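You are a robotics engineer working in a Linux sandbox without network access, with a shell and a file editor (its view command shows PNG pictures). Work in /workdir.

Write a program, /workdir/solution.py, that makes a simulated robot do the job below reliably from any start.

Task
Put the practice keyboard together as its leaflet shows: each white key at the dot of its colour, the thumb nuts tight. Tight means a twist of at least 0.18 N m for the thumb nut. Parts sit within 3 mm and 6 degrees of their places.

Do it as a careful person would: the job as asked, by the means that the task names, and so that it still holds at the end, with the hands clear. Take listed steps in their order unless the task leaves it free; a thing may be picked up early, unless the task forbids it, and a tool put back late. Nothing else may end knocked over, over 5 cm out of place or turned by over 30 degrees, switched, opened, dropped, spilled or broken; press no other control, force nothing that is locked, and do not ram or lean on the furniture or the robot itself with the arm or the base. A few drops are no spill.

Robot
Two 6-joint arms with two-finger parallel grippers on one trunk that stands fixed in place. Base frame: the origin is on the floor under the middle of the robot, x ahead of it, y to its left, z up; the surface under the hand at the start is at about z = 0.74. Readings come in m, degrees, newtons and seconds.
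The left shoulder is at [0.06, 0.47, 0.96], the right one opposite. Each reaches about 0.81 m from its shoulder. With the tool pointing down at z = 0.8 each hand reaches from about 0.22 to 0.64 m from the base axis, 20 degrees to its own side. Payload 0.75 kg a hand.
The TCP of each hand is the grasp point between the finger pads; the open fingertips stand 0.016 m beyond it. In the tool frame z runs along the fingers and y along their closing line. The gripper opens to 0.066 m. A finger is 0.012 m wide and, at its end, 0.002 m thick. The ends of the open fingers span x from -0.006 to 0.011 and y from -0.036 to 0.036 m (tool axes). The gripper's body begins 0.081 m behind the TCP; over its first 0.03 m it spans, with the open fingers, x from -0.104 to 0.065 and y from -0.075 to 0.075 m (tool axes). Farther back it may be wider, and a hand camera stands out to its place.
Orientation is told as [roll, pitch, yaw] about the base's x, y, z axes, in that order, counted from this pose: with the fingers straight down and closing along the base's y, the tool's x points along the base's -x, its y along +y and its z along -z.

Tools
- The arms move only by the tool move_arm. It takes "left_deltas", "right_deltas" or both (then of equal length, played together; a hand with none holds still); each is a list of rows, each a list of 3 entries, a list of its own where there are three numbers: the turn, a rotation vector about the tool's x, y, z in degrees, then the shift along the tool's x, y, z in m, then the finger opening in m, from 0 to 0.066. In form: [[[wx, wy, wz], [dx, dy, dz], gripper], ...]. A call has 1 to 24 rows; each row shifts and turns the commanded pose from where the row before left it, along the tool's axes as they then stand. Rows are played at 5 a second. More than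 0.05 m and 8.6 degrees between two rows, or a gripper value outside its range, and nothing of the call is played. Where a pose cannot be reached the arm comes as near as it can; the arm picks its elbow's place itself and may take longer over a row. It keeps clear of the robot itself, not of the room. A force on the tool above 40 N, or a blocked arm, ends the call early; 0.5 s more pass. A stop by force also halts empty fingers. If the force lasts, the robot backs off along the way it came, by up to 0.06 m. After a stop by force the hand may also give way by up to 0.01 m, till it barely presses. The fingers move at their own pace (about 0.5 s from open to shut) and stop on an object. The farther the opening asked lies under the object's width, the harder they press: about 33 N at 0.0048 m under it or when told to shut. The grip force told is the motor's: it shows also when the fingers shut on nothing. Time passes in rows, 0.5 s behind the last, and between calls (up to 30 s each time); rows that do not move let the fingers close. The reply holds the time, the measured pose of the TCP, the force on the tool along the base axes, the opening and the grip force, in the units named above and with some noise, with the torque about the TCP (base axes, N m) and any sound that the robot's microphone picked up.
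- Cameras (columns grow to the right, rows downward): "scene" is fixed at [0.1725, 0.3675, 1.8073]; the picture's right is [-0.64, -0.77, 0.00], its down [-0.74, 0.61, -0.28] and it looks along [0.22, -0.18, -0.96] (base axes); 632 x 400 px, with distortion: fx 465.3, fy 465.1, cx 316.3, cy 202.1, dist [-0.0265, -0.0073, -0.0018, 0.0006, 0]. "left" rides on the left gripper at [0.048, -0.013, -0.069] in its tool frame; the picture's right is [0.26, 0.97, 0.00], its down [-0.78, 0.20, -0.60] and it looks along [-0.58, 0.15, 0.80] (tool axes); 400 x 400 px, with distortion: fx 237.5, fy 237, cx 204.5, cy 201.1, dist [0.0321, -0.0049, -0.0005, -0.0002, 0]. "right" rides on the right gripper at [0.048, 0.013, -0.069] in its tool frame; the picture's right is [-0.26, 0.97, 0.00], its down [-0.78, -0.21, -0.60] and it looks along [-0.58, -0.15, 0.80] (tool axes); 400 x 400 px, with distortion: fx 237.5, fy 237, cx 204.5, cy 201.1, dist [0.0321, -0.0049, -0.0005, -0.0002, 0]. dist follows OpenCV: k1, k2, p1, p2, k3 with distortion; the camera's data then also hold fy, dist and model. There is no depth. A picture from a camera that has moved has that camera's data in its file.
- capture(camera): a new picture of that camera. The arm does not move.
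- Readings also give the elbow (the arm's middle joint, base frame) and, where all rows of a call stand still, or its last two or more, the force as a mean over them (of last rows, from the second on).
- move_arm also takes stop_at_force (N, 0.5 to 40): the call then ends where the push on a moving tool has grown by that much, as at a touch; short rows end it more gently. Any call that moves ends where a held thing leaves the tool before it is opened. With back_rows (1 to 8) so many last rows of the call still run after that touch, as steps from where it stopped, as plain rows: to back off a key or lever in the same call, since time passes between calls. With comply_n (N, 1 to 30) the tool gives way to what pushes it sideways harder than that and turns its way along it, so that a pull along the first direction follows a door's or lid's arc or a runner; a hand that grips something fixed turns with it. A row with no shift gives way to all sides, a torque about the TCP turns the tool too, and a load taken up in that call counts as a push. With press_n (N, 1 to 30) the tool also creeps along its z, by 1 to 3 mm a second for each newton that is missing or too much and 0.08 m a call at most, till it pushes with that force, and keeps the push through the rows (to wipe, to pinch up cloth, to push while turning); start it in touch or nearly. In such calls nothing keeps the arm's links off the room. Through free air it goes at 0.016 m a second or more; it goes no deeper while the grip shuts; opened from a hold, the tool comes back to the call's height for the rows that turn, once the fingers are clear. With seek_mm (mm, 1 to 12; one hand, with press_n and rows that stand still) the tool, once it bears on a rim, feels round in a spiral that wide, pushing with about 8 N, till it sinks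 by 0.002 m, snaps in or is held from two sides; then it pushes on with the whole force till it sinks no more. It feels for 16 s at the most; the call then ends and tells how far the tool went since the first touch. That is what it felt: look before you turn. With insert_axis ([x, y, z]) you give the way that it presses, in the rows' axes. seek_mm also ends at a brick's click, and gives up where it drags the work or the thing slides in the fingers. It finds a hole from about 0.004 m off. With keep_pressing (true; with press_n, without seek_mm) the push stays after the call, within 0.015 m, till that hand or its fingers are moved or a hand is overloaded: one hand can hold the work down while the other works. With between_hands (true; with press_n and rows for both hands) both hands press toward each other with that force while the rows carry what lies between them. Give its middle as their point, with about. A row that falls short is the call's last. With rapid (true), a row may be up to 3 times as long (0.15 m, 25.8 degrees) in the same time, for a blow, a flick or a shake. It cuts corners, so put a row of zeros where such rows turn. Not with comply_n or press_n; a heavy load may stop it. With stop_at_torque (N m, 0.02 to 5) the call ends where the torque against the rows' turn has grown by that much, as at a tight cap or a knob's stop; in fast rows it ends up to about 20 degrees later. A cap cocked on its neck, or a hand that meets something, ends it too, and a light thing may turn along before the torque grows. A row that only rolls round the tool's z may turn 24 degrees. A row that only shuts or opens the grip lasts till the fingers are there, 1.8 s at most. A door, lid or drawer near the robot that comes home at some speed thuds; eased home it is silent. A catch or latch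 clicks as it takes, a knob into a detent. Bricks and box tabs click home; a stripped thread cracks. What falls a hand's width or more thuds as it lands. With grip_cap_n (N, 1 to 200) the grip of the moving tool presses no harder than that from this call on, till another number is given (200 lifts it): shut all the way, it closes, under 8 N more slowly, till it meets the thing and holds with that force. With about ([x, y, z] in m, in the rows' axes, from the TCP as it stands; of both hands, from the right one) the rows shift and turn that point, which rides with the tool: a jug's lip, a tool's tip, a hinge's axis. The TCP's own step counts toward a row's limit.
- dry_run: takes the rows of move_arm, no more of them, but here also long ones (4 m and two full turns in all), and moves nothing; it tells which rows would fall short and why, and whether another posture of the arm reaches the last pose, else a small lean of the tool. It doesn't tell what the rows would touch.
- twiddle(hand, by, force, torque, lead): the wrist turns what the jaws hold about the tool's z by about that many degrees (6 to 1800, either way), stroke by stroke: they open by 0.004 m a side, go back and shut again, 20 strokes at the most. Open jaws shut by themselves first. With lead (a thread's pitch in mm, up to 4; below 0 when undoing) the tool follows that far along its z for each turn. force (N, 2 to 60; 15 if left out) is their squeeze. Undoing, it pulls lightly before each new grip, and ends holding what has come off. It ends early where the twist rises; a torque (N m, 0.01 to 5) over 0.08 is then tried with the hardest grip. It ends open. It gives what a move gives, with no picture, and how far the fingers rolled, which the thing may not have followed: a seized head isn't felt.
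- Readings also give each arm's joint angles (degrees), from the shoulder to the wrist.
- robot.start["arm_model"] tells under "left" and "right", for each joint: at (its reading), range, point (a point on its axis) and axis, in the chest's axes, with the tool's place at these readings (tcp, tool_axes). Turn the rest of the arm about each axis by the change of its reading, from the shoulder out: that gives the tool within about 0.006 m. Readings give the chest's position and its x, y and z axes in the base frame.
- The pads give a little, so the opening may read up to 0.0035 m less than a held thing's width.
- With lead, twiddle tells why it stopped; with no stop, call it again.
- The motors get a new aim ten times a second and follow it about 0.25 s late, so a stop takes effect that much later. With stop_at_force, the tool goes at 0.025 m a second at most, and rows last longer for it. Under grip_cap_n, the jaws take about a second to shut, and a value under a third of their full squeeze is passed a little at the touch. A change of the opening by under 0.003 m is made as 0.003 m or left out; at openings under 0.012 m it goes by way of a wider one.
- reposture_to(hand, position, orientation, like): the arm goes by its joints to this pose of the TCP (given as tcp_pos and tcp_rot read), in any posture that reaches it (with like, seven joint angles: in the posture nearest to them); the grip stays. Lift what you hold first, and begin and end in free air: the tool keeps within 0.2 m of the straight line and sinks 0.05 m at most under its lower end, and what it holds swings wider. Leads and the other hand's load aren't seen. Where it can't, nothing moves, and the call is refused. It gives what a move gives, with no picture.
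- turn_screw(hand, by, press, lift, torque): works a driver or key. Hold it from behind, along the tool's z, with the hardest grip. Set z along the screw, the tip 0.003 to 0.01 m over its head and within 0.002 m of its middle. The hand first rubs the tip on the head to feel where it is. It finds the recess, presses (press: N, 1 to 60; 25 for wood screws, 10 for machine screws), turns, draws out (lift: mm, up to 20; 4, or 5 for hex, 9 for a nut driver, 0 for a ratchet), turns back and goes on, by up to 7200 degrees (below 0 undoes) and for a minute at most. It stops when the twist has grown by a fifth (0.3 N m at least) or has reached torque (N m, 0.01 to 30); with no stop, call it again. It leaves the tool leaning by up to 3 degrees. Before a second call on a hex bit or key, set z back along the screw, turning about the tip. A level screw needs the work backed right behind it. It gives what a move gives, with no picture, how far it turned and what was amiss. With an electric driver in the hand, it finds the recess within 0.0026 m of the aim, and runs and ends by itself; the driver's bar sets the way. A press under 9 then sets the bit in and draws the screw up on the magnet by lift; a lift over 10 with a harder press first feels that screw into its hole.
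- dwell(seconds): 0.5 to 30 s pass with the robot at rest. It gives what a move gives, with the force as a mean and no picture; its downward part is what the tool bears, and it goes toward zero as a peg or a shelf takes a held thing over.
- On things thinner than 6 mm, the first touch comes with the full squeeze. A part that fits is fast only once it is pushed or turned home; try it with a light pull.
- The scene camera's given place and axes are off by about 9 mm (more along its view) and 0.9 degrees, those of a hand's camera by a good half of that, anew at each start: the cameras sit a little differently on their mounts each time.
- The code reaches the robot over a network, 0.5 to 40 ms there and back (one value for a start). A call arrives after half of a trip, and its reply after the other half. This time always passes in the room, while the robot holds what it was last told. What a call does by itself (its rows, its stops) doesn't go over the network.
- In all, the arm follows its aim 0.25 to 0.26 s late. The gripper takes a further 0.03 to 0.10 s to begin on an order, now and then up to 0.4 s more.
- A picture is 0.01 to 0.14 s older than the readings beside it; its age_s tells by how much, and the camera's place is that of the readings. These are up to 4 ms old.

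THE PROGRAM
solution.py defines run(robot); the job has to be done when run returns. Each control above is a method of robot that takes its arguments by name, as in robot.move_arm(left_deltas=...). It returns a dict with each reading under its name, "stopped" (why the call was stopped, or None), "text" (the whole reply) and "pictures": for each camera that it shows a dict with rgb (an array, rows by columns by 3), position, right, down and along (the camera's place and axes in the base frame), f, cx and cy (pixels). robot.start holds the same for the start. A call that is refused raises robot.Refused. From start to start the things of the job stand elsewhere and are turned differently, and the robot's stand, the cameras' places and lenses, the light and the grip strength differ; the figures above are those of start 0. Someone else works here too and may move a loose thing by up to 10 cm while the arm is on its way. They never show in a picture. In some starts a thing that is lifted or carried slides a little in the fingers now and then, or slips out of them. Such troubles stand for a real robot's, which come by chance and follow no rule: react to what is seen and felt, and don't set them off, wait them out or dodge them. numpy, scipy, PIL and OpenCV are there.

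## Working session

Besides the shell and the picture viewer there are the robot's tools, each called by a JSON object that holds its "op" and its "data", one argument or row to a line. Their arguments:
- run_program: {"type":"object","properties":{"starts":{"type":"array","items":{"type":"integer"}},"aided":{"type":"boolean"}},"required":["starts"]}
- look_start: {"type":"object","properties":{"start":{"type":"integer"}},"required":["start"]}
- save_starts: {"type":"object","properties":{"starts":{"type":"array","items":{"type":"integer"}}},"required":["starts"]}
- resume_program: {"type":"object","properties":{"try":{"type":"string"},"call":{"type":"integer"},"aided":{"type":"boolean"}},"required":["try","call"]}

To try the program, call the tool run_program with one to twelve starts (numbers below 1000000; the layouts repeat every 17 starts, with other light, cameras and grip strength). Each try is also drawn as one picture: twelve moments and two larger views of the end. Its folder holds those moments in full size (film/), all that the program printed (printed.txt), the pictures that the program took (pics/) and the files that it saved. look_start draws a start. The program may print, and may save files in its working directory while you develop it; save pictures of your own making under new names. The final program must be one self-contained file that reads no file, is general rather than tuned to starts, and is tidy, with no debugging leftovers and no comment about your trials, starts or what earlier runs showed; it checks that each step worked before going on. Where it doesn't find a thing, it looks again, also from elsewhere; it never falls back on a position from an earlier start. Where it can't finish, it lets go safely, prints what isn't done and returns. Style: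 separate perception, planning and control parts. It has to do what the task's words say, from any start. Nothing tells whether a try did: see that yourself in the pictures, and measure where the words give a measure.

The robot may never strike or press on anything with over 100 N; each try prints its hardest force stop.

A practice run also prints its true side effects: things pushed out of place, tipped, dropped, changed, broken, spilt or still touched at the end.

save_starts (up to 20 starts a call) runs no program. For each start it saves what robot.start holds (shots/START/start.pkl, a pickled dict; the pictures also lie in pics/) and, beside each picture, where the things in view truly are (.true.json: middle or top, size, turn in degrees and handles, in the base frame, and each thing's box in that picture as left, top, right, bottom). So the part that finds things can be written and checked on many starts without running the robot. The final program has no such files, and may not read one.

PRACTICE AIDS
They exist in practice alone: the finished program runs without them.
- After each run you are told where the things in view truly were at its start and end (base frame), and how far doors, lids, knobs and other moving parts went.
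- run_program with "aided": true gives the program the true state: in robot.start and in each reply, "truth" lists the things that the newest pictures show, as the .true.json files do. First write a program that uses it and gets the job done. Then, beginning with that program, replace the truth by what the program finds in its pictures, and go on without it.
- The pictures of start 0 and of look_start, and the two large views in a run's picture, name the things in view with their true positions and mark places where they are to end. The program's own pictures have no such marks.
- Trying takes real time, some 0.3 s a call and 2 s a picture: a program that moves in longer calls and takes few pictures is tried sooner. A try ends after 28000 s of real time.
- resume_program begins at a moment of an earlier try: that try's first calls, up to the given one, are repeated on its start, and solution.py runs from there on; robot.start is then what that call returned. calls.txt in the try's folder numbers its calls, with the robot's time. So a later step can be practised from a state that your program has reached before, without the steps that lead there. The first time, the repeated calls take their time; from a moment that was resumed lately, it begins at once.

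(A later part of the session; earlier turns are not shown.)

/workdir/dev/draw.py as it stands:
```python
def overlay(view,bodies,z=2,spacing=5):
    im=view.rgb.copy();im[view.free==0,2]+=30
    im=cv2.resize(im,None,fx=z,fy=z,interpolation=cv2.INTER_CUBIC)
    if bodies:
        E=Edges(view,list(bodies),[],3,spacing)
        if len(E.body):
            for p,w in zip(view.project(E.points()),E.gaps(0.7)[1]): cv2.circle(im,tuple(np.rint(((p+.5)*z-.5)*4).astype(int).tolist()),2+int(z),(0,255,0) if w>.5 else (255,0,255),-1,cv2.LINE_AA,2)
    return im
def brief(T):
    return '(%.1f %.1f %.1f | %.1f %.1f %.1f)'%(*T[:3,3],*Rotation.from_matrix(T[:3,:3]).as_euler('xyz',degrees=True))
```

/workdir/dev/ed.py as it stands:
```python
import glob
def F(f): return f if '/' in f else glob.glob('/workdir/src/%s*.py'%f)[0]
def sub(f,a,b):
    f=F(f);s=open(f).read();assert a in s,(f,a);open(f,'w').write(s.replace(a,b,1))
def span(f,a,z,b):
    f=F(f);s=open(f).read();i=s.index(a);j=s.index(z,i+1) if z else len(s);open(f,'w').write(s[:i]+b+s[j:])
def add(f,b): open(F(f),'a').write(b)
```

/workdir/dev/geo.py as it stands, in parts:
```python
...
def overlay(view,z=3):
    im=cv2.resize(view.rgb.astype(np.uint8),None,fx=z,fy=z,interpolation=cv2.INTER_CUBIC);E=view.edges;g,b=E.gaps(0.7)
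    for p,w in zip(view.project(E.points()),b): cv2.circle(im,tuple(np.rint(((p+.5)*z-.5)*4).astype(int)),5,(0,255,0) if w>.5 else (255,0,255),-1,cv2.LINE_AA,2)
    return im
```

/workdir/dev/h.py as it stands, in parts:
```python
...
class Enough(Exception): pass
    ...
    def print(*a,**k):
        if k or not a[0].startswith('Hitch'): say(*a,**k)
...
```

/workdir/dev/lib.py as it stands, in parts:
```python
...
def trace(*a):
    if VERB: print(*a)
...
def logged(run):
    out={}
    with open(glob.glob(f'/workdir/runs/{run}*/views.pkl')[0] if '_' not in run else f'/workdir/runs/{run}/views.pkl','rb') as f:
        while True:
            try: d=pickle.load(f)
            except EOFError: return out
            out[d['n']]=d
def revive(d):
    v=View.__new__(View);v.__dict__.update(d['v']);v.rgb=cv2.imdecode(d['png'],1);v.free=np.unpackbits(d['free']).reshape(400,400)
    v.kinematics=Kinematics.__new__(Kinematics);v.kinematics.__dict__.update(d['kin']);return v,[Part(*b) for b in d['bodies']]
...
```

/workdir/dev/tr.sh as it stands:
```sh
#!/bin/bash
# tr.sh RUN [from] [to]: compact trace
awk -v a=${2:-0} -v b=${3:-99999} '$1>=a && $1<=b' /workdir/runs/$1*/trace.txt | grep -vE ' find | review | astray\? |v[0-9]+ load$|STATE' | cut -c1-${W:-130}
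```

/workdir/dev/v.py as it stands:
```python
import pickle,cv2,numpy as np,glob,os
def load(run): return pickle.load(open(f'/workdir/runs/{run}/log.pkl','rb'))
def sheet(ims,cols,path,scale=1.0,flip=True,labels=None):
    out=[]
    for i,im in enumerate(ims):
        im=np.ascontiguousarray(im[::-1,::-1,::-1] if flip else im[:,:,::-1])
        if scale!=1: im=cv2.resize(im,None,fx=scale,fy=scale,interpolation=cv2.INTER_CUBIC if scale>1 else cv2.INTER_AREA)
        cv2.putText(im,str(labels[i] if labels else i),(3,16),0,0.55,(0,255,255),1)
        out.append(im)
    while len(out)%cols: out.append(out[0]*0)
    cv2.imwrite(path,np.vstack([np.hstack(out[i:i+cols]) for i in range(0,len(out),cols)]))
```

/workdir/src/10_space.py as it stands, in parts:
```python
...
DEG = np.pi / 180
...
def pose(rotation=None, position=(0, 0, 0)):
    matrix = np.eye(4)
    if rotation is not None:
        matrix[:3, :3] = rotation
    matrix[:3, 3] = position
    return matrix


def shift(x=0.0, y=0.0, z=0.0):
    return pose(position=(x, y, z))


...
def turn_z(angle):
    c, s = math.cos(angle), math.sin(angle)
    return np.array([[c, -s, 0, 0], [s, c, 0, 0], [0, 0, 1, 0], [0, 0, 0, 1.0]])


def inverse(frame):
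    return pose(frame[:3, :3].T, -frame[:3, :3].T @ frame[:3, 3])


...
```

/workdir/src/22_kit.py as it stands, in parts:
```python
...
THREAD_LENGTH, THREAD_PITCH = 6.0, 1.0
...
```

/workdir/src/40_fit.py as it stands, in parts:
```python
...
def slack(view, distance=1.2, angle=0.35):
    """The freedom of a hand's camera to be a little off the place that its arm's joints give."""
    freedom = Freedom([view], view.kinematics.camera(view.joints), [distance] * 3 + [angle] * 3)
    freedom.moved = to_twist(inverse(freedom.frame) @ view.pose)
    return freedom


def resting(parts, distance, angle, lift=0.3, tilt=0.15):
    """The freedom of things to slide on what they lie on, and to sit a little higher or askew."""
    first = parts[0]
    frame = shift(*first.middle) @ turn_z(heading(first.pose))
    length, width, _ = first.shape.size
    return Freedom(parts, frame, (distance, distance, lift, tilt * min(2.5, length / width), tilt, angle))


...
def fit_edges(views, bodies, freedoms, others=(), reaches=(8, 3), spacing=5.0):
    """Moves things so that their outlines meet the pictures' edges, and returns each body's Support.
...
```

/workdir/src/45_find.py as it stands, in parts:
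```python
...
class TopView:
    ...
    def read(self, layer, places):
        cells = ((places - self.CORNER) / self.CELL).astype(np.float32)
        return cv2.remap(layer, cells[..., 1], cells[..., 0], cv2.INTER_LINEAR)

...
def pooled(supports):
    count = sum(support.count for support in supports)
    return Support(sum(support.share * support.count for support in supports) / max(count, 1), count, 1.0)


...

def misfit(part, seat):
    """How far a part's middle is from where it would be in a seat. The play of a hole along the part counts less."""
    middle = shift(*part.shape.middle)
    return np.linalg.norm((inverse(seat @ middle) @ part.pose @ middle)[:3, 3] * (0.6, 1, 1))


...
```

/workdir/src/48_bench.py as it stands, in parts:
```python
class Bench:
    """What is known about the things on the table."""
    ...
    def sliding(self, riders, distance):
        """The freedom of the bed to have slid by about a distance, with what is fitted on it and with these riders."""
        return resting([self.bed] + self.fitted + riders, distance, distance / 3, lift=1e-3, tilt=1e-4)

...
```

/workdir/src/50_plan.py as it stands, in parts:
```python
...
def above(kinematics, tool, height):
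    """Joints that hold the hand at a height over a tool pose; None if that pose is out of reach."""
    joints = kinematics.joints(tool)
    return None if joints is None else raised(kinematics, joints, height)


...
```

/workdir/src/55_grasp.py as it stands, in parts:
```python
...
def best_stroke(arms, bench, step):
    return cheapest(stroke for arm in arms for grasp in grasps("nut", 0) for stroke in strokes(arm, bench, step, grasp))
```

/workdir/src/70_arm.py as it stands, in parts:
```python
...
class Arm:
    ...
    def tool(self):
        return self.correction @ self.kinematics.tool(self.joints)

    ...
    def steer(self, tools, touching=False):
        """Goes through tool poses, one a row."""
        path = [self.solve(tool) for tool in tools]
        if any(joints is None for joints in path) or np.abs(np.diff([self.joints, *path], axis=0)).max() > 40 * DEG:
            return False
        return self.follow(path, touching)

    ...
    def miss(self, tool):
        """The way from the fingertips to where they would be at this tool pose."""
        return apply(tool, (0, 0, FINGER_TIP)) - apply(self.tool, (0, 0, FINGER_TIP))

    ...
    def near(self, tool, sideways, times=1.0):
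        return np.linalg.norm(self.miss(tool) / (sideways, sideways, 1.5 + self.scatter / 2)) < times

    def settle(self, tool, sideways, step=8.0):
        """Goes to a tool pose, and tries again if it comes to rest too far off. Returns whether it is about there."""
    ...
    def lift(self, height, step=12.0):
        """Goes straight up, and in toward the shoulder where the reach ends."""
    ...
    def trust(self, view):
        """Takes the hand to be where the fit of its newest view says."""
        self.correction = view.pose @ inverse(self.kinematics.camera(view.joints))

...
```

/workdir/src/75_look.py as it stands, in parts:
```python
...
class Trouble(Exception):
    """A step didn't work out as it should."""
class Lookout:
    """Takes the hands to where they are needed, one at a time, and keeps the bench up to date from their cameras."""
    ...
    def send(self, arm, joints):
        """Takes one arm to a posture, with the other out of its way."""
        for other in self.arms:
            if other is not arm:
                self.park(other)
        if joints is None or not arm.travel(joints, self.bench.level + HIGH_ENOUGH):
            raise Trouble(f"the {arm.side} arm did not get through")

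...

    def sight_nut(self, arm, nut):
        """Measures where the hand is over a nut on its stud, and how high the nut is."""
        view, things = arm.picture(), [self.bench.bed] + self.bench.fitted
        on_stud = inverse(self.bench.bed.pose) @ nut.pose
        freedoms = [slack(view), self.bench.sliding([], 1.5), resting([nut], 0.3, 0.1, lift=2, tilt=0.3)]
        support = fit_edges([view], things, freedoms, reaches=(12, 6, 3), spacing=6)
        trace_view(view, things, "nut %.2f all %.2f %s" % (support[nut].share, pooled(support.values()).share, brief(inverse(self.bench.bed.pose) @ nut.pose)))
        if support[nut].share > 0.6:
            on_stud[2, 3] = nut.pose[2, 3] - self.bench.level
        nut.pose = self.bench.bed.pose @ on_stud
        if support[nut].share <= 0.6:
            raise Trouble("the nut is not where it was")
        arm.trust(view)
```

```bash
cd /workdir && cat src/70_arm.py; cat dev/mv.sh dev/f.sh
```

```text
# ======================================================================
# Control: moving a soft, sticky arm precisely
# ======================================================================

class Servo:
    """Keeps track of the aim that an arm's motors follow, and learns how far the joints lag behind it."""

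    # Each joint's usual lag in degrees: by the arm's weight, by friction, and by friction under that weight.
    USUAL = np.array([(0, 0.16, 0), (-1.51, 0.33, 0.85), (-0.26, 0.36, 0), (-0.39, 0.14, 0), (-0.16, 0.2, 0), (0, 0.18, 0)])
    SCATTER = np.array([0.07, 0.22, 0.35, 0.14, 0.28, 0.19])
    AIM_SPREAD = np.array([8, 8, 8, DEG, DEG, DEG])

    def __init__(self, kinematics, joints):
        self.kinematics, self.weights = kinematics, self.USUAL.copy()
        self.doubt = np.diag(np.r_[np.zeros(6), 0.05 + 0.1 * np.abs(self.USUAL).ravel()] ** 2)
        self.aim, self.pivot, self.surprised = None, None, False
        self.restart(kinematics.forward(joints))

    def restart(self, aim):
        """Takes the aim to be about at this pose."""
        self.aim, self.pivot = aim, shift(*aim[:3, 3])
        self.doubt = block_diag(np.diag(self.AIM_SPREAD ** 2), self.doubt[6:, 6:])

    def rows(self, start, end):
        """Turns and shifts, as finely as the robot takes them, that bring the aim from one posture to another."""
        twist = to_twist(inverse(self.aim) @ self.kinematics.forward(end))
        if np.linalg.norm(twist[:3]) > 49 or np.linalg.norm(twist[3:]) > 8.4 * DEG:
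            return self.rows(start, (start + end) / 2) + self.rows((start + end) / 2, end)
        way, turn = twist[:3].round(1), (twist[3:] / DEG).round(1)
        self.aim = rigid(self.aim @ from_twist(np.r_[way, turn * DEG]))
        return [[turn.tolist(), (way / 1000).tolist()]]

    def _nudged(self, joints):
        return [self.kinematics.forward(joints + nudge) for nudge in 1e-3 * np.eye(6)]

    def _causes(self, joints, step):
        heights = [apply(tool, (0, 0, -100))[2] for tool in [self.kinematics.forward(joints)] + self._nudged(joints)]
        levers = (heights[0] - heights[1:]) / (1, 0.5, 0.3, 0.1, 0.1, 1)
        way = np.clip(step / (0.05 * DEG), -1, 1)
        return np.column_stack([levers, way, way * np.abs(levers)])

    def lead(self, joints, step):
        """How far ahead of the joints the aim has to be for them to make a step."""
        return (self._causes(joints, step) * self.weights).sum(1) * DEG

    def learn(self, joints, step, miss):
        """A Kalman update of the aim and of the lags, from how far a free move fell short of some joint angles."""
        back = inverse(self.kinematics.forward(joints)) @ self.pivot
        jacobian = np.column_stack([to_twist(inverse(self.pivot) @ tool @ back) for tool in self._nudged(joints)]) * 1e3
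        design = np.hstack([np.linalg.pinv(jacobian) / DEG, block_diag(*self._causes(joints, step))])
        spread = design @ self.doubt @ design.T + np.diag(self.SCATTER ** 2)
        self.surprised = miss @ np.linalg.solve(spread, miss) > 45 * DEG ** 2
        if not self.surprised:
            gain = np.linalg.solve(spread, design @ self.doubt).T
            change = gain @ miss / DEG
            self.doubt -= gain @ spread @ gain.T
            self.doubt[:6, :6] += np.diag((self.AIM_SPREAD / 100) ** 2)
            self.weights += change[6:].reshape(self.weights.shape)
            self.aim = self.pivot @ from_twist(-change[:6]) @ inverse(self.pivot) @ self.aim


class Arm:
    """Moves one arm by its joints, leading each by as much as its friction holds it back."""

    def __init__(self, robot, side):
        self.robot, self.side = robot, side
        self.kinematics = Kinematics(robot.start["arm_model"][side], robot.start["chest position"])
        self.correction = np.eye(4)
        self.opening = self.last_opening = WIDE_OPEN
        self._read(robot.start)
        self.command, self.servo = self.joints.copy(), Servo(self.kinematics, self.joints)
        camera = View.told_pose(robot.start["pictures"][side])
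        self.kinematics.told_mount = inverse(self.kinematics.forward(self.joints)) @ camera
        cast = View(robot.start["pictures"][side], self.kinematics, self.joints, None).finger_colour()
        self.gain = np.float32((1, 1, 0.96) / cast)
        self.held, self.hold, self.errand = None, None, None
        self.mishaps = collections.Counter()

    def _read(self, reply):
        self.reply = reply
        rotation = Rotation.from_euler("xyz", reply[self.side + "_tcp_rot"], degrees=True).as_matrix()
        told = pose(rotation, 1000 * np.array(reply[self.side + "_tcp_pos"])) @ FINGERS_DOWN
        coarse = np.delete(reply[self.side + "_joint angles"], 2) * self.kinematics.signs * DEG
        fine = self.kinematics.backward(told)
        self.joints = fine if fine is not None and np.abs(fine - coarse).max() < DEG else coarse
        self.width = 1000 * reply[self.side + "_grip_width"]

    @property
    def tool(self):
        return self.correction @ self.kinematics.tool(self.joints)

    @property
    def holding(self):
        return self.held is not None and self.width > 6

    @property
    def twist(self):
        """The torque in N m against a clockwise roll of the hand, with the wrist's own friction."""
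        return -np.dot(self.reply[self.side + "_wrist_torque"], self.kinematics.forward(self.joints)[:3, 2])

    def solve(self, tool):
        return self.kinematics.joints(inverse(self.correction) @ tool)

    def _send(self, commands):
        moves = [] if commands and self.opening == self.last_opening else [[[0, 0, 0], [0, 0, 0]]]
        for command in commands:
            moves += self.servo.rows(self.command, command)
            self.command = command
        rows, self.last_opening = [move + [self.opening / 1000] for move in moves], self.opening
        for first in range(0, len(rows), 24):
            self._read(self.robot.move_arm(**{self.side + "_deltas": rows[first:first + 24]}))
            if self.reply["stopped"] or "out of reach" in self.reply["text"]:
                self.command = self.joints.copy()
                self.servo.restart(self.kinematics.forward(self.joints))
                return False
        return True

    def follow(self, path, touching=False):
        """Goes through joint readings, one a row. Returns whether nothing stopped it."""
        steps = np.diff([self.joints, *path], axis=0)
        leads = np.array([self.servo.lead(joints, step) for joints, step in zip(path, steps)])
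        if not self._send([self.joints + leads[0]] + list(path + leads)):
            return False
        if not touching:
            self.servo.learn(path[-1], steps[-1], wrap(path[-1] - self.joints))
        return True

    def steer(self, tools, touching=False):
        """Goes through tool poses, one a row."""
        path = [self.solve(tool) for tool in tools]
        if any(joints is None for joints in path) or np.abs(np.diff([self.joints, *path], axis=0)).max() > 40 * DEG:
            return False
        return self.follow(path, touching)

    def sweep(self, *stations):
        """Goes smoothly through stations in joint space."""
        path = np.concatenate([np.linspace(a, b, 12) for a, b in zip([self.joints, *stations], stations)])
        tools = [self.kinematics.forward(joints) for joints in path]
        twists = np.array([to_twist(inverse(a) @ b) for a, b in zip(tools, tools[1:])])
        rows = np.maximum(np.linalg.norm(twists[:, :3], axis=1) / 36, np.linalg.norm(twists[:, 3:], axis=1) / (7.5 * DEG))
        progress = np.r_[0, np.cumsum(rows + 1e-9)]
        pace = np.cumsum(np.r_[0.4, np.ones(int(progress[-1])), 0.5, 0.15])
        marks = pace / pace[-1] * progress[-1]
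        arrived = self.follow(list(np.column_stack([np.interp(marks, progress, column) for column in path.T])))
        if self.servo.surprised:
            self.servo.restart(self.servo.aim)
        return arrived

    def glide(self, tool, step=12.0, touching=False):
        """Goes straight to a tool pose, in rows of about `step` mm that get shorter toward the end."""
        start = self.tool
        twist = to_twist(inverse(start) @ tool)
        count = int(max(np.linalg.norm(twist[:3]) / step, np.linalg.norm(twist[3:]) / (4 * DEG)) * 1.4) + 1
        return self.steer([blend(start, tool, 1 - (1 - k / count) ** 1.6) for k in range(1, count + 1)], touching)

    def miss(self, tool):
        """The way from the fingertips to where they would be at this tool pose."""
        return apply(tool, (0, 0, FINGER_TIP)) - apply(self.tool, (0, 0, FINGER_TIP))

    @property
    def scatter(self):
        """By about how many mm the hand's height is a matter of chance; the more, the straighter the elbow."""
        return np.interp(self.joints[2] / DEG, (34, 60), (3.6, 1.0))

    def held_up(self, tool):
        """Whether the hand stands so much higher than a tool pose that something must be in its way."""
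        return self.miss(tool)[2] < -2 - 1.5 * self.scatter

    def near(self, tool, sideways, times=1.0):
        return np.linalg.norm(self.miss(tool) / (sideways, sideways, 1.5 + self.scatter / 2)) < times

    def settle(self, tool, sideways, step=8.0):
        """Goes to a tool pose, and tries again if it comes to rest too far off. Returns whether it is about there."""
        for _ in range(3):
            if not self.glide(tool, step) or self.miss(tool)[2] < -9:
                return False
            if self.near(tool, sideways):
                break
        return self.near(tool, sideways, 2.5)

    def descend(self, tool, height):
        """Goes down to a tool pose from a height over it in short steps, but stops where something bears the hand."""
        for up in np.arange(height, -1, -7):
            if not self.glide(shift(z=up) @ tool, 4 + 8 * (up == height), True) or self.held_up(shift(z=up + 3) @ tool):
                break

    def lift(self, height, step=12.0):
        """Goes straight up, and in toward the shoulder where the reach ends."""
        start = self.tool
        straight = next((up for up in np.arange(height, 0, -5) if self.solve(shift(z=up) @ start) is not None), 0)
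        if straight > 0:
            self.glide(shift(z=straight) @ start, step)
        if straight < height:
            self.sweep(raised(self.kinematics, self.joints, height - straight))

    def grip(self, opening):
        self.opening = float(np.clip(opening, 0, WIDE_OPEN))
        self._send([])

    def travel(self, joints, ceiling):
        """Goes to a far posture, over everything that is lower than the ceiling."""
        load = apply(self.hold, self.held.shape.corners) if self.held else np.zeros((0, 3))
        self.correction = np.eye(4)
        return self.sweep(*way_over(self.kinematics, self.joints, joints, load, ceiling))

    def picture(self):
        """A new view of this hand's camera."""
        view = View(self.robot.capture(camera=self.side)["pictures"][self.side], self.kinematics, self.joints, self.gain)
        view.pose = self.correction @ view.pose
        view.hide_fingers(self.width)
        return view

    def trust(self, view):
        """Takes the hand to be where the fit of its newest view says."""
        self.correction = view.pose @ inverse(self.kinematics.camera(view.joints))

    @property
    def parked(self):
        return self.kinematics.backward(shift(330, 0.9 * self.kinematics.shoulder[1], 1010) @ FINGERS_DOWN)

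#!/bin/bash
# mv.sh RUN from to: the moves log
awk -v a=${2:-0} -v b=${3:-99999} '$1>=a && $1<=b' /workdir/runs/$1*/moves.txt | sed -E 's/\[ +/[/g; s/ +\]/]/g; s/  +/ /g; s/\. / /g; s/\.\]/]/g' | cut -c1-${W:-200}
#!/bin/bash
# f.sh RUN_startS from to [extra exclude regex]: short trace
W=${W:-105} /workdir/dev/tr.sh $1 $2 $3 | grep -vE "check_place|find_missing| load [a-z]| bed 0|   step${4:+|$4}"; echo ...
```

```bash
cd /workdir; m() { echo "== $1"; W=230 dev/mv.sh 033_start$1 $2 $3; }; m 108 649 651; m 108 672 675; m 106 147 149; m 109 312 314; m 109 384 386; m 109 443 445;  m 104 144 147; m 105 195 198; m 115 66 69
```

```text
== 108
649 l 23 True q [-37 45 63 2 73 -165] dq [-0.04 -0.02 0.04 -0 -0.02 -8.04] err [0.04 0.03 0.15 0.04 0.08 0.03] miss [0.6 -1.1 1] [9.2, -7.3, 0.0] [0.09, 0.17, -0.02] 40.0
651 l 20 T False q [-36 46 60 3 73 -26] dq [-0.04 0.03 -0.06 0 0.03 7.65] err [0.94 -0.06 -0.19 0.8 -0.43 -14.61] miss [-8.9 -7.9 -1.6] [2.2, -0.7, -0.5] [0.01, 0.17, 0.0] 0.0
== 108
672 l 1 T True q [-37 43 66 3 71 -3] dq [-0.2 0.06 0.18 -0.18 -0.97 4.8] err [0.31 -0.08 -0.11 0.22 1.06 -1] miss [0.2 -4.7 -1.3] [-3.3, 4.3, 14.4] [-0.03, 0.1, 0.22] 14.9
673 l 1 T True q [-37 43 67 3 71 1] dq [-0.34 0.08 0.1 -0.22 -1.05 5.28] err [0.4 -0.21 0.16 0.3 0.92 -0.94] miss [0 -6 -1.2] [-0.3, 3.1, 15.2] [0.18, 0.38, 0.28] 13.6
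674 l 1 T True q [-37 43 67 3 71 7] dq [-0.43 0.21 -0.16 -0.3 -0.92 5.21] err [0.4 -0.21 0.06 0.24 0.49 -0.14] miss [-1.4 -4.6 -1.6] [-4.9, 6.3, 8.8] [0.32, 0.35, 0.08] 0.0
675 l 1 T False q [-37 43 67 3 71 7] dq [-0.42 0.2 -0.06 -0.24 -0.49 4.42] err [0.42 -0.21 0.09 0.23 0.37 -4.42] miss [-1.7 -4.5 -1.5] [-0.2, -0.8, 0.8] [-0.05, -0.19, -0.01] 0.0
== 106
147 l 6 True q [-50 29 108 51 33 85] dq [0 -0.35 -0.03 -0.51 0.21 0.6] err [0.02 0.31 -0 -0.13 0.11 0.02] miss [0.6 -1.1 2.7] [0.4, 1.4, -6.4] [-0.2, 0.02, -0.16] 11.2
149 l 9 False q [-59 38 74 33 55 102] dq [0 0.41 0.29 0.27 -0.56 -0.5] err [1.97 -5.61 6.71 0.66 -1.78 1.21] miss [-6.3 -27.6 -19] [1.4, -2.9, 0.2] [-0.02, 0.09, 0.01] 0.0
== 109
312 l 6 True q [-65 51 64 17 33 147] dq [0 -0.25 -0.03 -0.15 0.27 0.17] err [-0.11 0.05 -0.07 0.41 0.01 -0.62] miss [0.3 0.5 -0.1] [1.0, -2.8, -5.6] [-0.19, -0.06, -0.03] 11.4
314 l 10 False q [-62 40 71 21 40 137] dq [0 0.49 0.22 0.56 -0.52 -0.73] err [-5.43 8.53 -20.07 -19.18 1.16 34.11] miss [34 118.1 -18] [-2.0, 5.5, -1.1] [-0.14, -0.09, -0.04] 0.0
== 109
384 r 6 True q [41 35 96 -46 33 -98] dq [0 -0.31 -0.03 0.42 0.23 -0.49] err [0 0.3 0.17 0.27 -0.03 -0.08] miss [1.8 1 3.9] [0.2, 0.4, -5.2] [0.18, -0.08, 0.16] 11.4
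386 r 11 False q [49 37 76 -35 52 -105] dq [0 0.3 0.37 -0.13 -0.55 0.4] err [-13.29 -15.41 26.05 -1.32 -19.18 -9.36] miss [-70.2 109.8 -15.6] [-1.4, -2.3, -0.4] [0.06, -0.04, 0.04] 0.0
== 109
443 r 6 True q [49 32 101 -50 37 -86] dq [0 -0.33 -0.03 0.39 0.22 -0.48] err [-0.03 0.06 0.01 0.02 -0.25 0.03] miss [-0 -0.5 0.6] [1.3, 0.0, -5.9] [0.2, 0.01, 0.16] 9.9
445 r 11 False q [69 51 61 -54 69 -78] dq [0 0.44 0.18 -0.2 -0.36 0.55] err [-0 0.07 0.59 -0.03 -0.22 0.11] miss [0.8 1.6 3.9] [-1.8, -5.5, -0.9] [0.12, -0.03, 0.15] 0.0
== 104
144 l 10 True q [-36 29 105 51 28 96] dq [0 0.58 0.15 0.96 -0.5 -1.1] err [-0.08 0.07 -0.1 0.31 0.24 -0.39] miss [-0.3 -0 -0.1] [1.8, -1.3, 3.5] [0.24, 0.04, 0.2] 66.0
146 l 3 True q [-36 32 105 56 26 91] dq [-0 0.57 0.02 1.06 -0.32 -1.18] err [-0 -0.06 0.15 -0.65 -0.05 0.95] miss [1.5 -0.2 0.8] [-2.8, 1.7, 3.1] [0.18, 0.08, 0.21] 31.0
147 l 6 True SURPRISE q [-36 35 105 64 24 81] dq [0 0.22 -0.03 0.45 -0.08 -0.51] err [0 -1.12 0.04 1.01 0.07 -0.63] miss [-3.9 1.8 -10.5] [-8.8, 4.3, 15.1] [0.46, -0.02, 0.31] 31.4
== 105
195 l 24 True q [-30 30 94 -2 56 -29] dq [0 0.51 0.29 0 -0.8 -0] err [0.17 -0.06 -0.29 -0.08 0.27 0.22] miss [-1.5 -0.4 -1.7] [1.0, -0.3, 3.6] [0.14, 0.18, -0.07] 65.6
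197 l 4 True q [-31 33 95 -1 52 -30] dq [-0.07 0.34 0.05 0.11 -0.35 -0.15] err [0.06 -0.04 0.06 -0.14 -0.23 0.28] miss [-0.5 0.2 -0.1] [2.1, -0.3, 4.4] [0.06, 0.21, 0.03] 30.6
198 l 7 True SURPRISE q [-31 34 95 -1 50 -30] dq [-0 0.14 0.01 0.01 -0.14 -0.02] err [0.04 -1.4 -0.07 -0.08 1.09 0.1] miss [-1 0.6 -11.3] [-8.8, 4.2, 23.9] [0.62, 0.65, 0.08] 31.3
== 115
66 l 13 True q [-12 18 115 6 35 166] dq [0 0.65 0.29 0.08 -0.94 -0.1] err [-0.21 -0.03 -0.01 0.12 0.37 -0.48] miss [1.3 0.9 0] [1.9, -0.5, 5.1] [0.03, 0.25, 0.06] 65.9
68 l 3 True q [-12 22 116 7 31 165] dq [-0.03 0.59 0.1 0.29 -0.73 -0.28] err [0.13 0.05 0.04 -0.49 0.07 0.51] miss [0.7 -0.3 0.6] [2.8, -0.9, 4.6] [0.03, 0.29, 0.05] 31.1
69 l 6 True q [-12 24 116 8 27 164] dq [-0.01 0.22 0.01 0.09 -0.24 -0.1] err [0.03 -1.34 -0.08 0.08 0.23 0.04] miss [-4.1 0.4 -9.8] [-5.8, 1.1, 18.6] [-0.11, 0.39, -0.09] 30.7
```

```bash
cd /workdir && W=150 dev/f.sh 033_start108 630 712 | tail -62; grep -n "" runs/033_start108/calls.txt | sed -n '651,653p' | cut -c1-60,  2>/dev/null; grep -i "stop\|left the tool" runs/033_start*/calls.txt | cut -c1-80 | head
```

```text
630 1089s   turn 4 0.06 [0.33, 0.29, 0.08] 24.2 [-0.2 -0.2  1. ]
631 1090s   turn 4 0.03 [0.03, -0.24, 0.02] 24.2 [-0.1 -0.2  0.9]
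632 1091s   turn 4 0.04 [-0.09, -0.2, 0.03] 24.2 [-0.3  0.   0.8]
633 1092s   turn 4 0.03 [0.12, -0.43, 0.02] 24.2 [-0.2  0.1  0.7]
634 1093s   turn 4 0.05 [0.11, -0.44, 0.04] 24.2 [-0.1  0.1  0.7]
635 1094s   turn 4 0.09 [-0.1, -0.1, 0.08] 24.2 [0.1 0.2 1. ]
636 1095s   turn 4 0.04 [-0.23, -0.29, 0.03] 24.2 [0.2 0.3 1.1]
638 1101s   turn -184 -0.02 [0.1, 0.2, -0.01] 40.3 [ 0.9 -0.  -0.1]
639 1101s v240 nut 0.86 all 0.70 (50.6 97.9 69.3 | 0.0 0.0 0.0)
639 1101s stroke 0.09 gap 0.79
640 1107s   turn 154 0.26 [-0.11, -0.04, 0.26] 24.5 [ 0.1 -0.4  0.1]
641 1108s   turn 4 0.22 [0.23, 0.33, 0.24] 24.5 [-0.3 -0.4  0.4]
642 1109s   turn 4 0.34 [-0.05, -0.23, 0.33] 24.2 [-0.2 -0.4  0.3]
643 1110s   turn 4 0.42 [-0.13, -0.27, 0.41] 24.5 [ 0.1 -0.5  0.3]
644 1111s   turn 4 0.45 [-0.09, -0.06, 0.45] 24.5 [-0.5 -0.4  0.3]
645 1112s   turn 4 0.43 [0.12, 0.04, 0.43] 24.5 [-0.3 -0.4  0.3]
646 1112s   turn 4 0.34 [-0.04, -0.29, 0.33] 24.8 [-0.1 -0.3  0.1]
647 1113s   turn 4 0.27 [-0.07, -0.27, 0.26] 24.8 [ 0.  -0.5  0.1]
649 1120s   turn -184 -0.03 [0.09, 0.17, -0.02] 40.0 [ 0.6 -1.1  1. ]
650 1120s v241 nut 0.83 all 0.70 (50.5 97.9 68.9 | -0.0 0.0 -0.0)
650 1120s stroke 0.45 gap 0.42
651 1125s   ! move_arm stopped in row 21 (left hand): the held thing left the tool; the commanded pose is now the measured one stopped in row 21 (left
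651 1125s HITCH tighten the hand does not get round the nut
655 1132s v242 check_bed True (440.7 54.0 751.1 | 0.0 -0.0 4.0)
662 1145s SCREW left (-3.0 0.0 18.5 | 180.0 0.0 -0.0) 312 128
665 1154s v246 nut 0.82 all 0.71 (50.6 98.0 68.2 | 0.0 0.0 0.0)
669 1163s   turn 154 0.38 [0.08, -0.02, 0.38] 20.5 [ 2.8 -2.1 -0.3]
670 1164s   turn 4 0.4 [0.27, 0.44, 0.42] 18.3 [ 2.  -2.7 -0.6]
671 1165s   turn 4 0.09 [-0.04, -0.06, 0.09] 16.1 [ 0.7 -3.3 -0.7]
672 1166s   turn 4 0.22 [-0.03, 0.1, 0.22] 14.9 [ 0.4 -4.8 -0.6]
673 1167s   turn 4 0.26 [0.18, 0.38, 0.28] 13.6 [ 0.3 -6.1 -0.5]
674 1168s   turn 4 0.06 [0.32, 0.35, 0.08] 0.0 [-1.3 -4.6 -0.9]
675 1168s   ! move_arm stopped in row 1 (left hand): the held thing left the tool; the commanded pose is now the measured one stopped in row 1 (left h
675 1168s HITCH tighten the hand does not get round the nut
679 1176s v247 check_bed True (450.6 50.8 751.1 | 0.0 -0.0 -0.8)
686 1189s SCREW left (-3.0 0.0 18.5 | 180.0 0.0 -0.0) 312 128
689 1197s v251 nut 0.83 all 0.69 (50.7 98.0 68.0 | 0.0 0.0 -0.0)
691 1204s   ! move_arm stopped in row 19 (left hand): the held thing left the tool; the commanded pose is now the measured one stopped in row 19 (left
691 1204s HITCH tighten the hand does not get round the nut
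695 1211s v252 check_bed True (441.6 50.3 751.1 | 0.0 -0.0 2.2)
702 1224s SCREW left (-3.0 0.0 18.5 | 180.0 0.0 -0.0) 312 128
705 1232s v256 nut 0.82 all 0.71 (50.6 98.2 68.3 | -0.0 -0.0 0.0)
707 1239s   turn 154 0.39 [0.24, 0.11, 0.4] 24.5 [-1.2 -0.1 -0.4]
708 1240s   turn 4 0.42 [0.02, -0.04, 0.42] 24.5 [-0.9 -0.1 -0.5]
709 1241s   turn 4 0.34 [-0.01, -0.3, 0.33] 24.8 [-0.3 -0.  -0.1]
710 1242s   turn 4 0.28 [0.15, 0.29, 0.3] 24.8 [-0.4 -0.1  0.4]
711 1243s   turn 4 0.21 [0.03, -0.09, 0.21] 24.8 [-0.4  0.   0.3]
712 1244s   turn 4 0.14 [0.14, 0.11, 0.15] 24.5 [-0.1  0.   0.3]
...
```

```bash
cd /workdir; grep -n "^def lock" -A24 src/4*.py | cut -d- -f3- ; grep -n "^def slack" -A6 src/4*.py | cut -d- -f3-; grep -n "^def likely_slides" -A18 src/4*.py | cut -d- -f3-; grep -n "^def resting" -A8 src/4*.py | cut -d- -f3-; grep -n "^def strokes" -B3 -A28 src/55*.py | cut -d- -f2-; grep -n "^LOCKED\|^SURE\|^LIKELY" src/*.py
```

```text
src/45_find.py:101:def lock(view, bodies, doubt, attempts):
    """Sets a view's place by known bodies, from up to `doubt` mm off. Returns the share of their outline that it shows."""
    start, jitter, tried = view.pose, np.random.default_rng(0), []
    focus = start @ shift(z=np.clip(np.linalg.norm(bodies[0].middle - start[:3, 3]), 120, 280))
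    for attempt in range(attempts):
        view.pose = start
        freedom = Freedom([view], focus, [2 * doubt] * 3 + [doubt / 2] * 3)
        freedom.move(jitter.normal(size=6) * freedom.spread / 4 * min(attempt, 1))
        reaches = [reach for reach in (20, 10, 5, 3) if reach <= 2 * doubt]
        support = pooled(fit_edges([view], bodies, [freedom], reaches=reaches, spacing=8).values())
        tried.append((support.share * (support.count > 130), view.pose))
        if tried[-1][0] > LOCKED or support.count < 100:
            break
    share, view.pose = max(tried, key=lambda entry: entry[0])
    return share


def find_bed(view, level):
    """The bed as a roughly placed view shows it, with the view's place set to suit; None if it doesn't show it."""
    told = view.pose
    for _, frame in TopView([view], level + BED_TOP).match(MARKS["bed"][0], 2):
        bed = Part("bed", shift(z=level) @ frame)
        if lock(view, [bed], 12, 5) > LOCKED:
            return bed
        view.pose = told
src/40_fit.py:235:def slack(view, distance=1.2, angle=0.35):
    """The freedom of a hand's camera to be a little off the place that its arm's joints give."""
    freedom = Freedom([view], view.kinematics.camera(view.joints), [distance] * 3 + [angle] * 3)
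    freedom.moved = to_twist(inverse(freedom.frame) @ view.pose)
    return freedom


src/45_find.py:308:def likely_slides(view, things):
    """The slides over the table by which these things, moving together, would best explain a view's colours."""
    pixels = np.indices((32, 32)).reshape(2, -1).T / 32 * view.free.shape[::-1]
    distance, shade, *_, material = first_hits(view, things, pixels)
    surface = np.array([SURFACES.index(name) if name in SURFACES else 0 for name in LOOKS])[material]
    keep = (surface > 0) & (shade < 0.5)
    points = view.pose[:3, 3] + view.rays(pixels)[keep] * distance[keep, None]
    odds, middle, found = surface_odds(view), shift(*things[0].middle), []
    offsets = box_skin(((-126, 126), (-126, 126), (0, 0)), 7)
    for angle in range(-35, 36, 5):
        turn = middle @ turn_z(angle * DEG) @ inverse(middle)
        spots = view.project(apply(turn, points) + offsets[:, None])
        shown = view.shows(spots)
        u, v = np.rint(spots).astype(int).transpose(2, 0, 1) * shown
        scores = np.where(shown, odds[v, u, surface[keep]], 0.35).sum(1)
        found.append((scores.max(), shift(*offsets[scores.argmax()]) @ turn))
    return [slide for _, slide in sorted(found, key=lambda entry: -entry[0])[:3]]


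src/40_fit.py:242:def resting(parts, distance, angle, lift=0.3, tilt=0.15):
    """The freedom of things to slide on what they lie on, and to sit a little higher or askew."""
    first = parts[0]
    frame = shift(*first.middle) @ turn_z(heading(first.pose))
    length, width, _ = first.shape.size
    return Freedom(parts, frame, (distance, distance, lift, tilt * min(2.5, length / width), tilt, angle))


def in_hand(part, tool, looseness):
    return passing or (move or clearing_move(arms, bench, step), None)


239:def strokes(arm, bench, step, grasp):
    """Yields the strokes of up to half a turn that an arm can give a nut on its stud with one grasp."""
    things, run = [thing for thing in bench.things if thing.kind != "nut"], []
    for angle in np.arange(552, 0, -8) * DEG:
        tool = bench.bed.pose @ step.seat @ turn_z(angle) @ grasp.tool
        joints, cost = arm.kinematics.joints(tool), stretch(arm.kinematics, tool, 28)
        if cost == np.inf or hand_room(tool, grasp.width + 14, things, bench.level) < 0 or joints[4] < 22 * DEG:
            run = []
            continue
        run = (run[-23:] if run and np.abs(joints - run[-1][1]).max() < 20 * DEG else []) + [(angle, joints, cost)]
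        if len(run) > 5:
            yield Stroke(60 / len(run) + np.mean([entry[2] for entry in run]) / 2 + grasp.awkwardness, arm, grasp, run[0][0], angle)


def best_stroke(arms, bench, step):
    return cheapest(stroke for arm in arms for grasp in grasps("nut", 0) for stroke in strokes(arm, bench, step, grasp))
src/45_find.py:25:LIKELY, SURE, LOCKED = {"key": 0.47, "sharp": 0.5, "cheek": 0.6, "rail": 0.5, "nut": 0.57}, 0.68, 0.7
```

```bash
cd /workdir && cat > src/85_screw.py <<'EOF'


class Screwing:
    """Runs a thumb nut down its stud stroke by stroke, and tightens it."""

    # Twists in N m: one that a running nut doesn't take, and one that is over 0.18 beyond the doubt of a reading.
    STIFF, TIGHT = 0.12, 0.22

    def __init__(self, lookout, nut, step):
        self.lookout, self.bench, self.nut, self.step = lookout, lookout.bench, nut, step
        self.plan = best_stroke(lookout.arms, self.bench, step)
        if not self.plan:
            raise Trouble("no hand can turn the nut")
        self.arm, self.angle, self.running = self.plan.arm, self.plan.first, []
        trace("SCREW", self.arm.side, brief(self.plan.grasp.tool), round(self.plan.first / DEG), round(self.plan.last / DEG))

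    @property
    def gap(self):
        """How high the nut was last seen over the rail."""
        return (inverse(self.bench.bed.pose @ self.step.seat) @ self.nut.pose)[2, 3]

    def at(self, angle, lift=0.0):
        return self.bench.bed.pose @ self.step.seat @ shift(z=self.gap + lift) @ turn_z(angle) @ self.plan.grasp.tool

    def turn(self, to, gripping):
        """Takes the hand round the stud."""
        angles = np.linspace(self.angle, to, int(abs(to - self.angle) / (8.1 * DEG)) + 2)[1:]
        self.angle, self.arm.opening = to, 0 if gripping else self.plan.grasp.width + 14
        if not self.arm.steer([self.at(angle, -0.7 * gripping) for angle in angles], gripping):
            raise Trouble("the hand does not get round the nut")

    def drive(self, by):
        """Turns the nut clockwise. Returns the twist on it: what is read beyond the friction that the wrist has there."""
        self.turn(max(self.angle - by, self.plan.last), gripping=True)
        if abs(self.arm.width - self.plan.grasp.width) > 4:
            raise Trouble("the fingers have lost the nut")
        reading = self.arm.twist / -self.plan.grasp.tool[2, 2]
        twist = reading - np.median([0.05] + [read for angle, read in self.running if abs(angle - self.angle) < 40 * DEG])
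        if twist < self.STIFF and by > 10 * DEG:
            self.running.append((self.angle, reading))
        trace("  turn", round(by / DEG), round(twist, 2), round(reading, 2), round(self.arm.width, 1), self.arm.miss(self.at(self.angle)).round(1))
        return twist

    def stroke(self, stiff):
        """Grips the nut, turns it as far as the arm goes or till it holds, and goes back. Returns the greatest twist on it.

        Pads that slip round a tight nut catch on its ribs, so a stiff nut is felt in short steps from one rib to the next.
        """
        twists, steps_left = [], 8
        while steps_left and self.angle > self.plan.last + 3 * DEG:
            feeling = bool(twists) and (stiff or max(twists) > self.STIFF)
            twists.append(self.drive((4.3 if feeling else 22 if stiff else 37) * DEG))
            steps_left -= feeling
        self.turn(self.plan.first, gripping=False)
        return max(twists)

    def tighten(self):
        """Returns once the nut is down and has twice held against enough twist."""
        arm, held, idle, twist = self.arm, 0, 0.0, 0.0
        arm.opening = self.plan.grasp.width + 14
        self.lookout.send(arm, above(arm.kinematics, self.at(self.angle), 28))
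        self.lookout.sight_nut(arm, self.nut)
        mark = self.gap
        while held < 2 or self.gap > 0.7 * THREAD_LENGTH:
            if idle > 3:
                raise Trouble("the nut does not go down tight")
            if not (arm.near(self.at(self.angle), 1.8) or arm.settle(self.at(self.angle), 1.8)):
                raise Trouble("the fingers do not get down to the nut")
            twist = self.stroke(stiff=twist > self.STIFF)
            held = (held + (twist > self.TIGHT)) * (twist > self.STIFF)
            self.lookout.sight_nut(arm, self.nut)
            idle += (self.plan.first - self.plan.last) / (2 * np.pi)
            if self.gap < mark - THREAD_PITCH / 3:
                mark, idle = self.gap, 0.0
            trace("stroke", round(twist, 2), "gap", round(self.gap, 2))
        arm.lift(40)
EOF
cat > /tmp/e.py <<'EOF'
import sys; sys.path.insert(0,'/workdir/dev')
from ed import *
sub('45','''def misfit(part, seat):''','''def close_in(view, bench):
    """Sets the place of a close view of the bed, which may have been nudged by some mm. Returns the share of outline found."""
    things, found = [bench.bed] + bench.fitted, []
    told, believed = view.pose, [thing.pose for thing in things]
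    for nudge in ((0, 0), (4, 0), (-4, 0), (0, 4), (0, -4), (7, 4), (-7, -4), (-4, 7), (4, -7)):
        view.pose = told
        for thing, place in zip(things, believed):
            thing.pose = shift(*nudge) @ place
        support = fit_edges([view], things, [slack(view), bench.sliding([], 1.5)], reaches=(12, 6, 3), spacing=7)
        found.append((pooled(support.values()).share, [body.pose for body in [view] + things]))
        if found[-1][0] > 0.58:
            break
    share, places = max(found, key=lambda entry: entry[0])
    for body, place in zip([view] + things, places):
        body.pose = place
    return share


def misfit(part, seat):''')
span('75','''    def sight_nut(''',None,'''    def sight_nut(self, arm, nut):
        """Measures where the hand is over a nut on its stud, and how high the nut is."""
        bench, view = self.bench, arm.picture()
        on_stud = inverse(bench.bed.pose) @ nut.pose
        close_in(view, bench)
        freedoms = [slack(view), bench.sliding([], 1.0), resting([nut], 0.3, 0.1, lift=2, tilt=0.3)]
        support = fit_edges([view], [bench.bed] + bench.fitted, freedoms, reaches=(9, 5, 3), spacing=6)
        trace_view(view, [bench.bed] + bench.fitted, "nut %.2f all %.2f %s" % (support[nut].share, pooled(support.values()).share, brief(inverse(self.bench.bed.pose) @ nut.pose)))
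        seen = min(support[nut].share, pooled(support.values()).share) > 0.42
        if seen:
            on_stud[2, 3] = nut.pose[2, 3] - bench.level
        nut.pose = bench.bed.pose @ on_stud
        if not seen:
            raise Trouble("the nut is not where it was")
        arm.trust(view)
''')
EOF
python3 /tmp/e.py; cat > /tmp/t.py <<'EOF'
exec(open('/workdir/dev/lib.py').read())
def trace_view(v,b,t): print('   ',t); OUT.append(overlay(v,b,1.5,6))
OUT=[]
for run,n in (('033_start116',241),('033_start120',270),('033_start116',271)):
    L=logged(run);v,b=revive(L[n]);B=Bench();B.bed=b[0];B.fitted=b[1:]
    class A:
        picture=staticmethod(lambda:v);trust=staticmethod(lambda v:None)
    st=B.bed.pose;t=time.time()
    try: Lookout([],B).sight_nut(A,b[-1])
    except Trouble as e: print(e)
    print(n,brief(inverse(st)@B.bed.pose),time.time()-t)
sheet(OUT,3,'/workdir/pics/a.png')
EOF
python3 /tmp/t.py; W=150 dev/f.sh 033_start120 715 740 | tail -22
```

```text
    nut 0.75 all 0.53 (51.2 97.7 75.9 | -0.0 -0.0 0.0)
241 (5.9 -2.0 0.0 | -0.0 0.0 1.1) 1.7101402282714844
    nut 0.25 all 0.39 (50.6 -98.0 73.8 | 0.0 -0.0 -0.0)
the nut is not where it was
270 (-3.7 10.6 -0.0 | 0.0 0.0 0.1) 3.485577344894409
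    nut 0.59 all 0.77 (51.0 -98.1 75.2 | -0.0 0.1 -0.0)
271 (-0.1 -0.1 0.0 | 0.0 -0.0 0.1) 0.9501779079437256
715 1248s   holes [[0.8, 0.3, 7.1]] [-4.8, -4.9, 1.0]
717 1252s   holes [[-0.1, 1.5, -5.5]] [2.6, 3.6, 3.7]
719 1254s   holes [[-1.4, -0.3, -12.7]] [-9.6, -9.5, -0.9]
723 1259s SCREW right (1.9 0.0 18.8 | 180.0 30.0 0.0) 296 168
726 1269s v269 nut 0.78 all 0.77 (50.3 -97.8 75.9 | -0.1 -0.0 0.0)
730 1278s   turn 128 0.1 [0.06, 0.04, 0.16] 24.4 [ 0.1 -0.4  1.1]
731 1282s   turn -128 0.04 [0.13, -0.22, -0.09] 41.1 [-3.1 -0.2 -7.2]
732 1282s v270 nut 0.19 all 0.31 (50.6 -98.0 76.4 | 0.0 -0.0 -0.0)
732 1282s HITCH tighten the nut is not where it was
739 1296s v271 check_bed True (428.9 98.6 753.3 | 0.0 -0.0 1.0)
739 1296s SCREW left (1.9 0.0 18.8 | 180.0 30.0 0.0) 552 432
...
```

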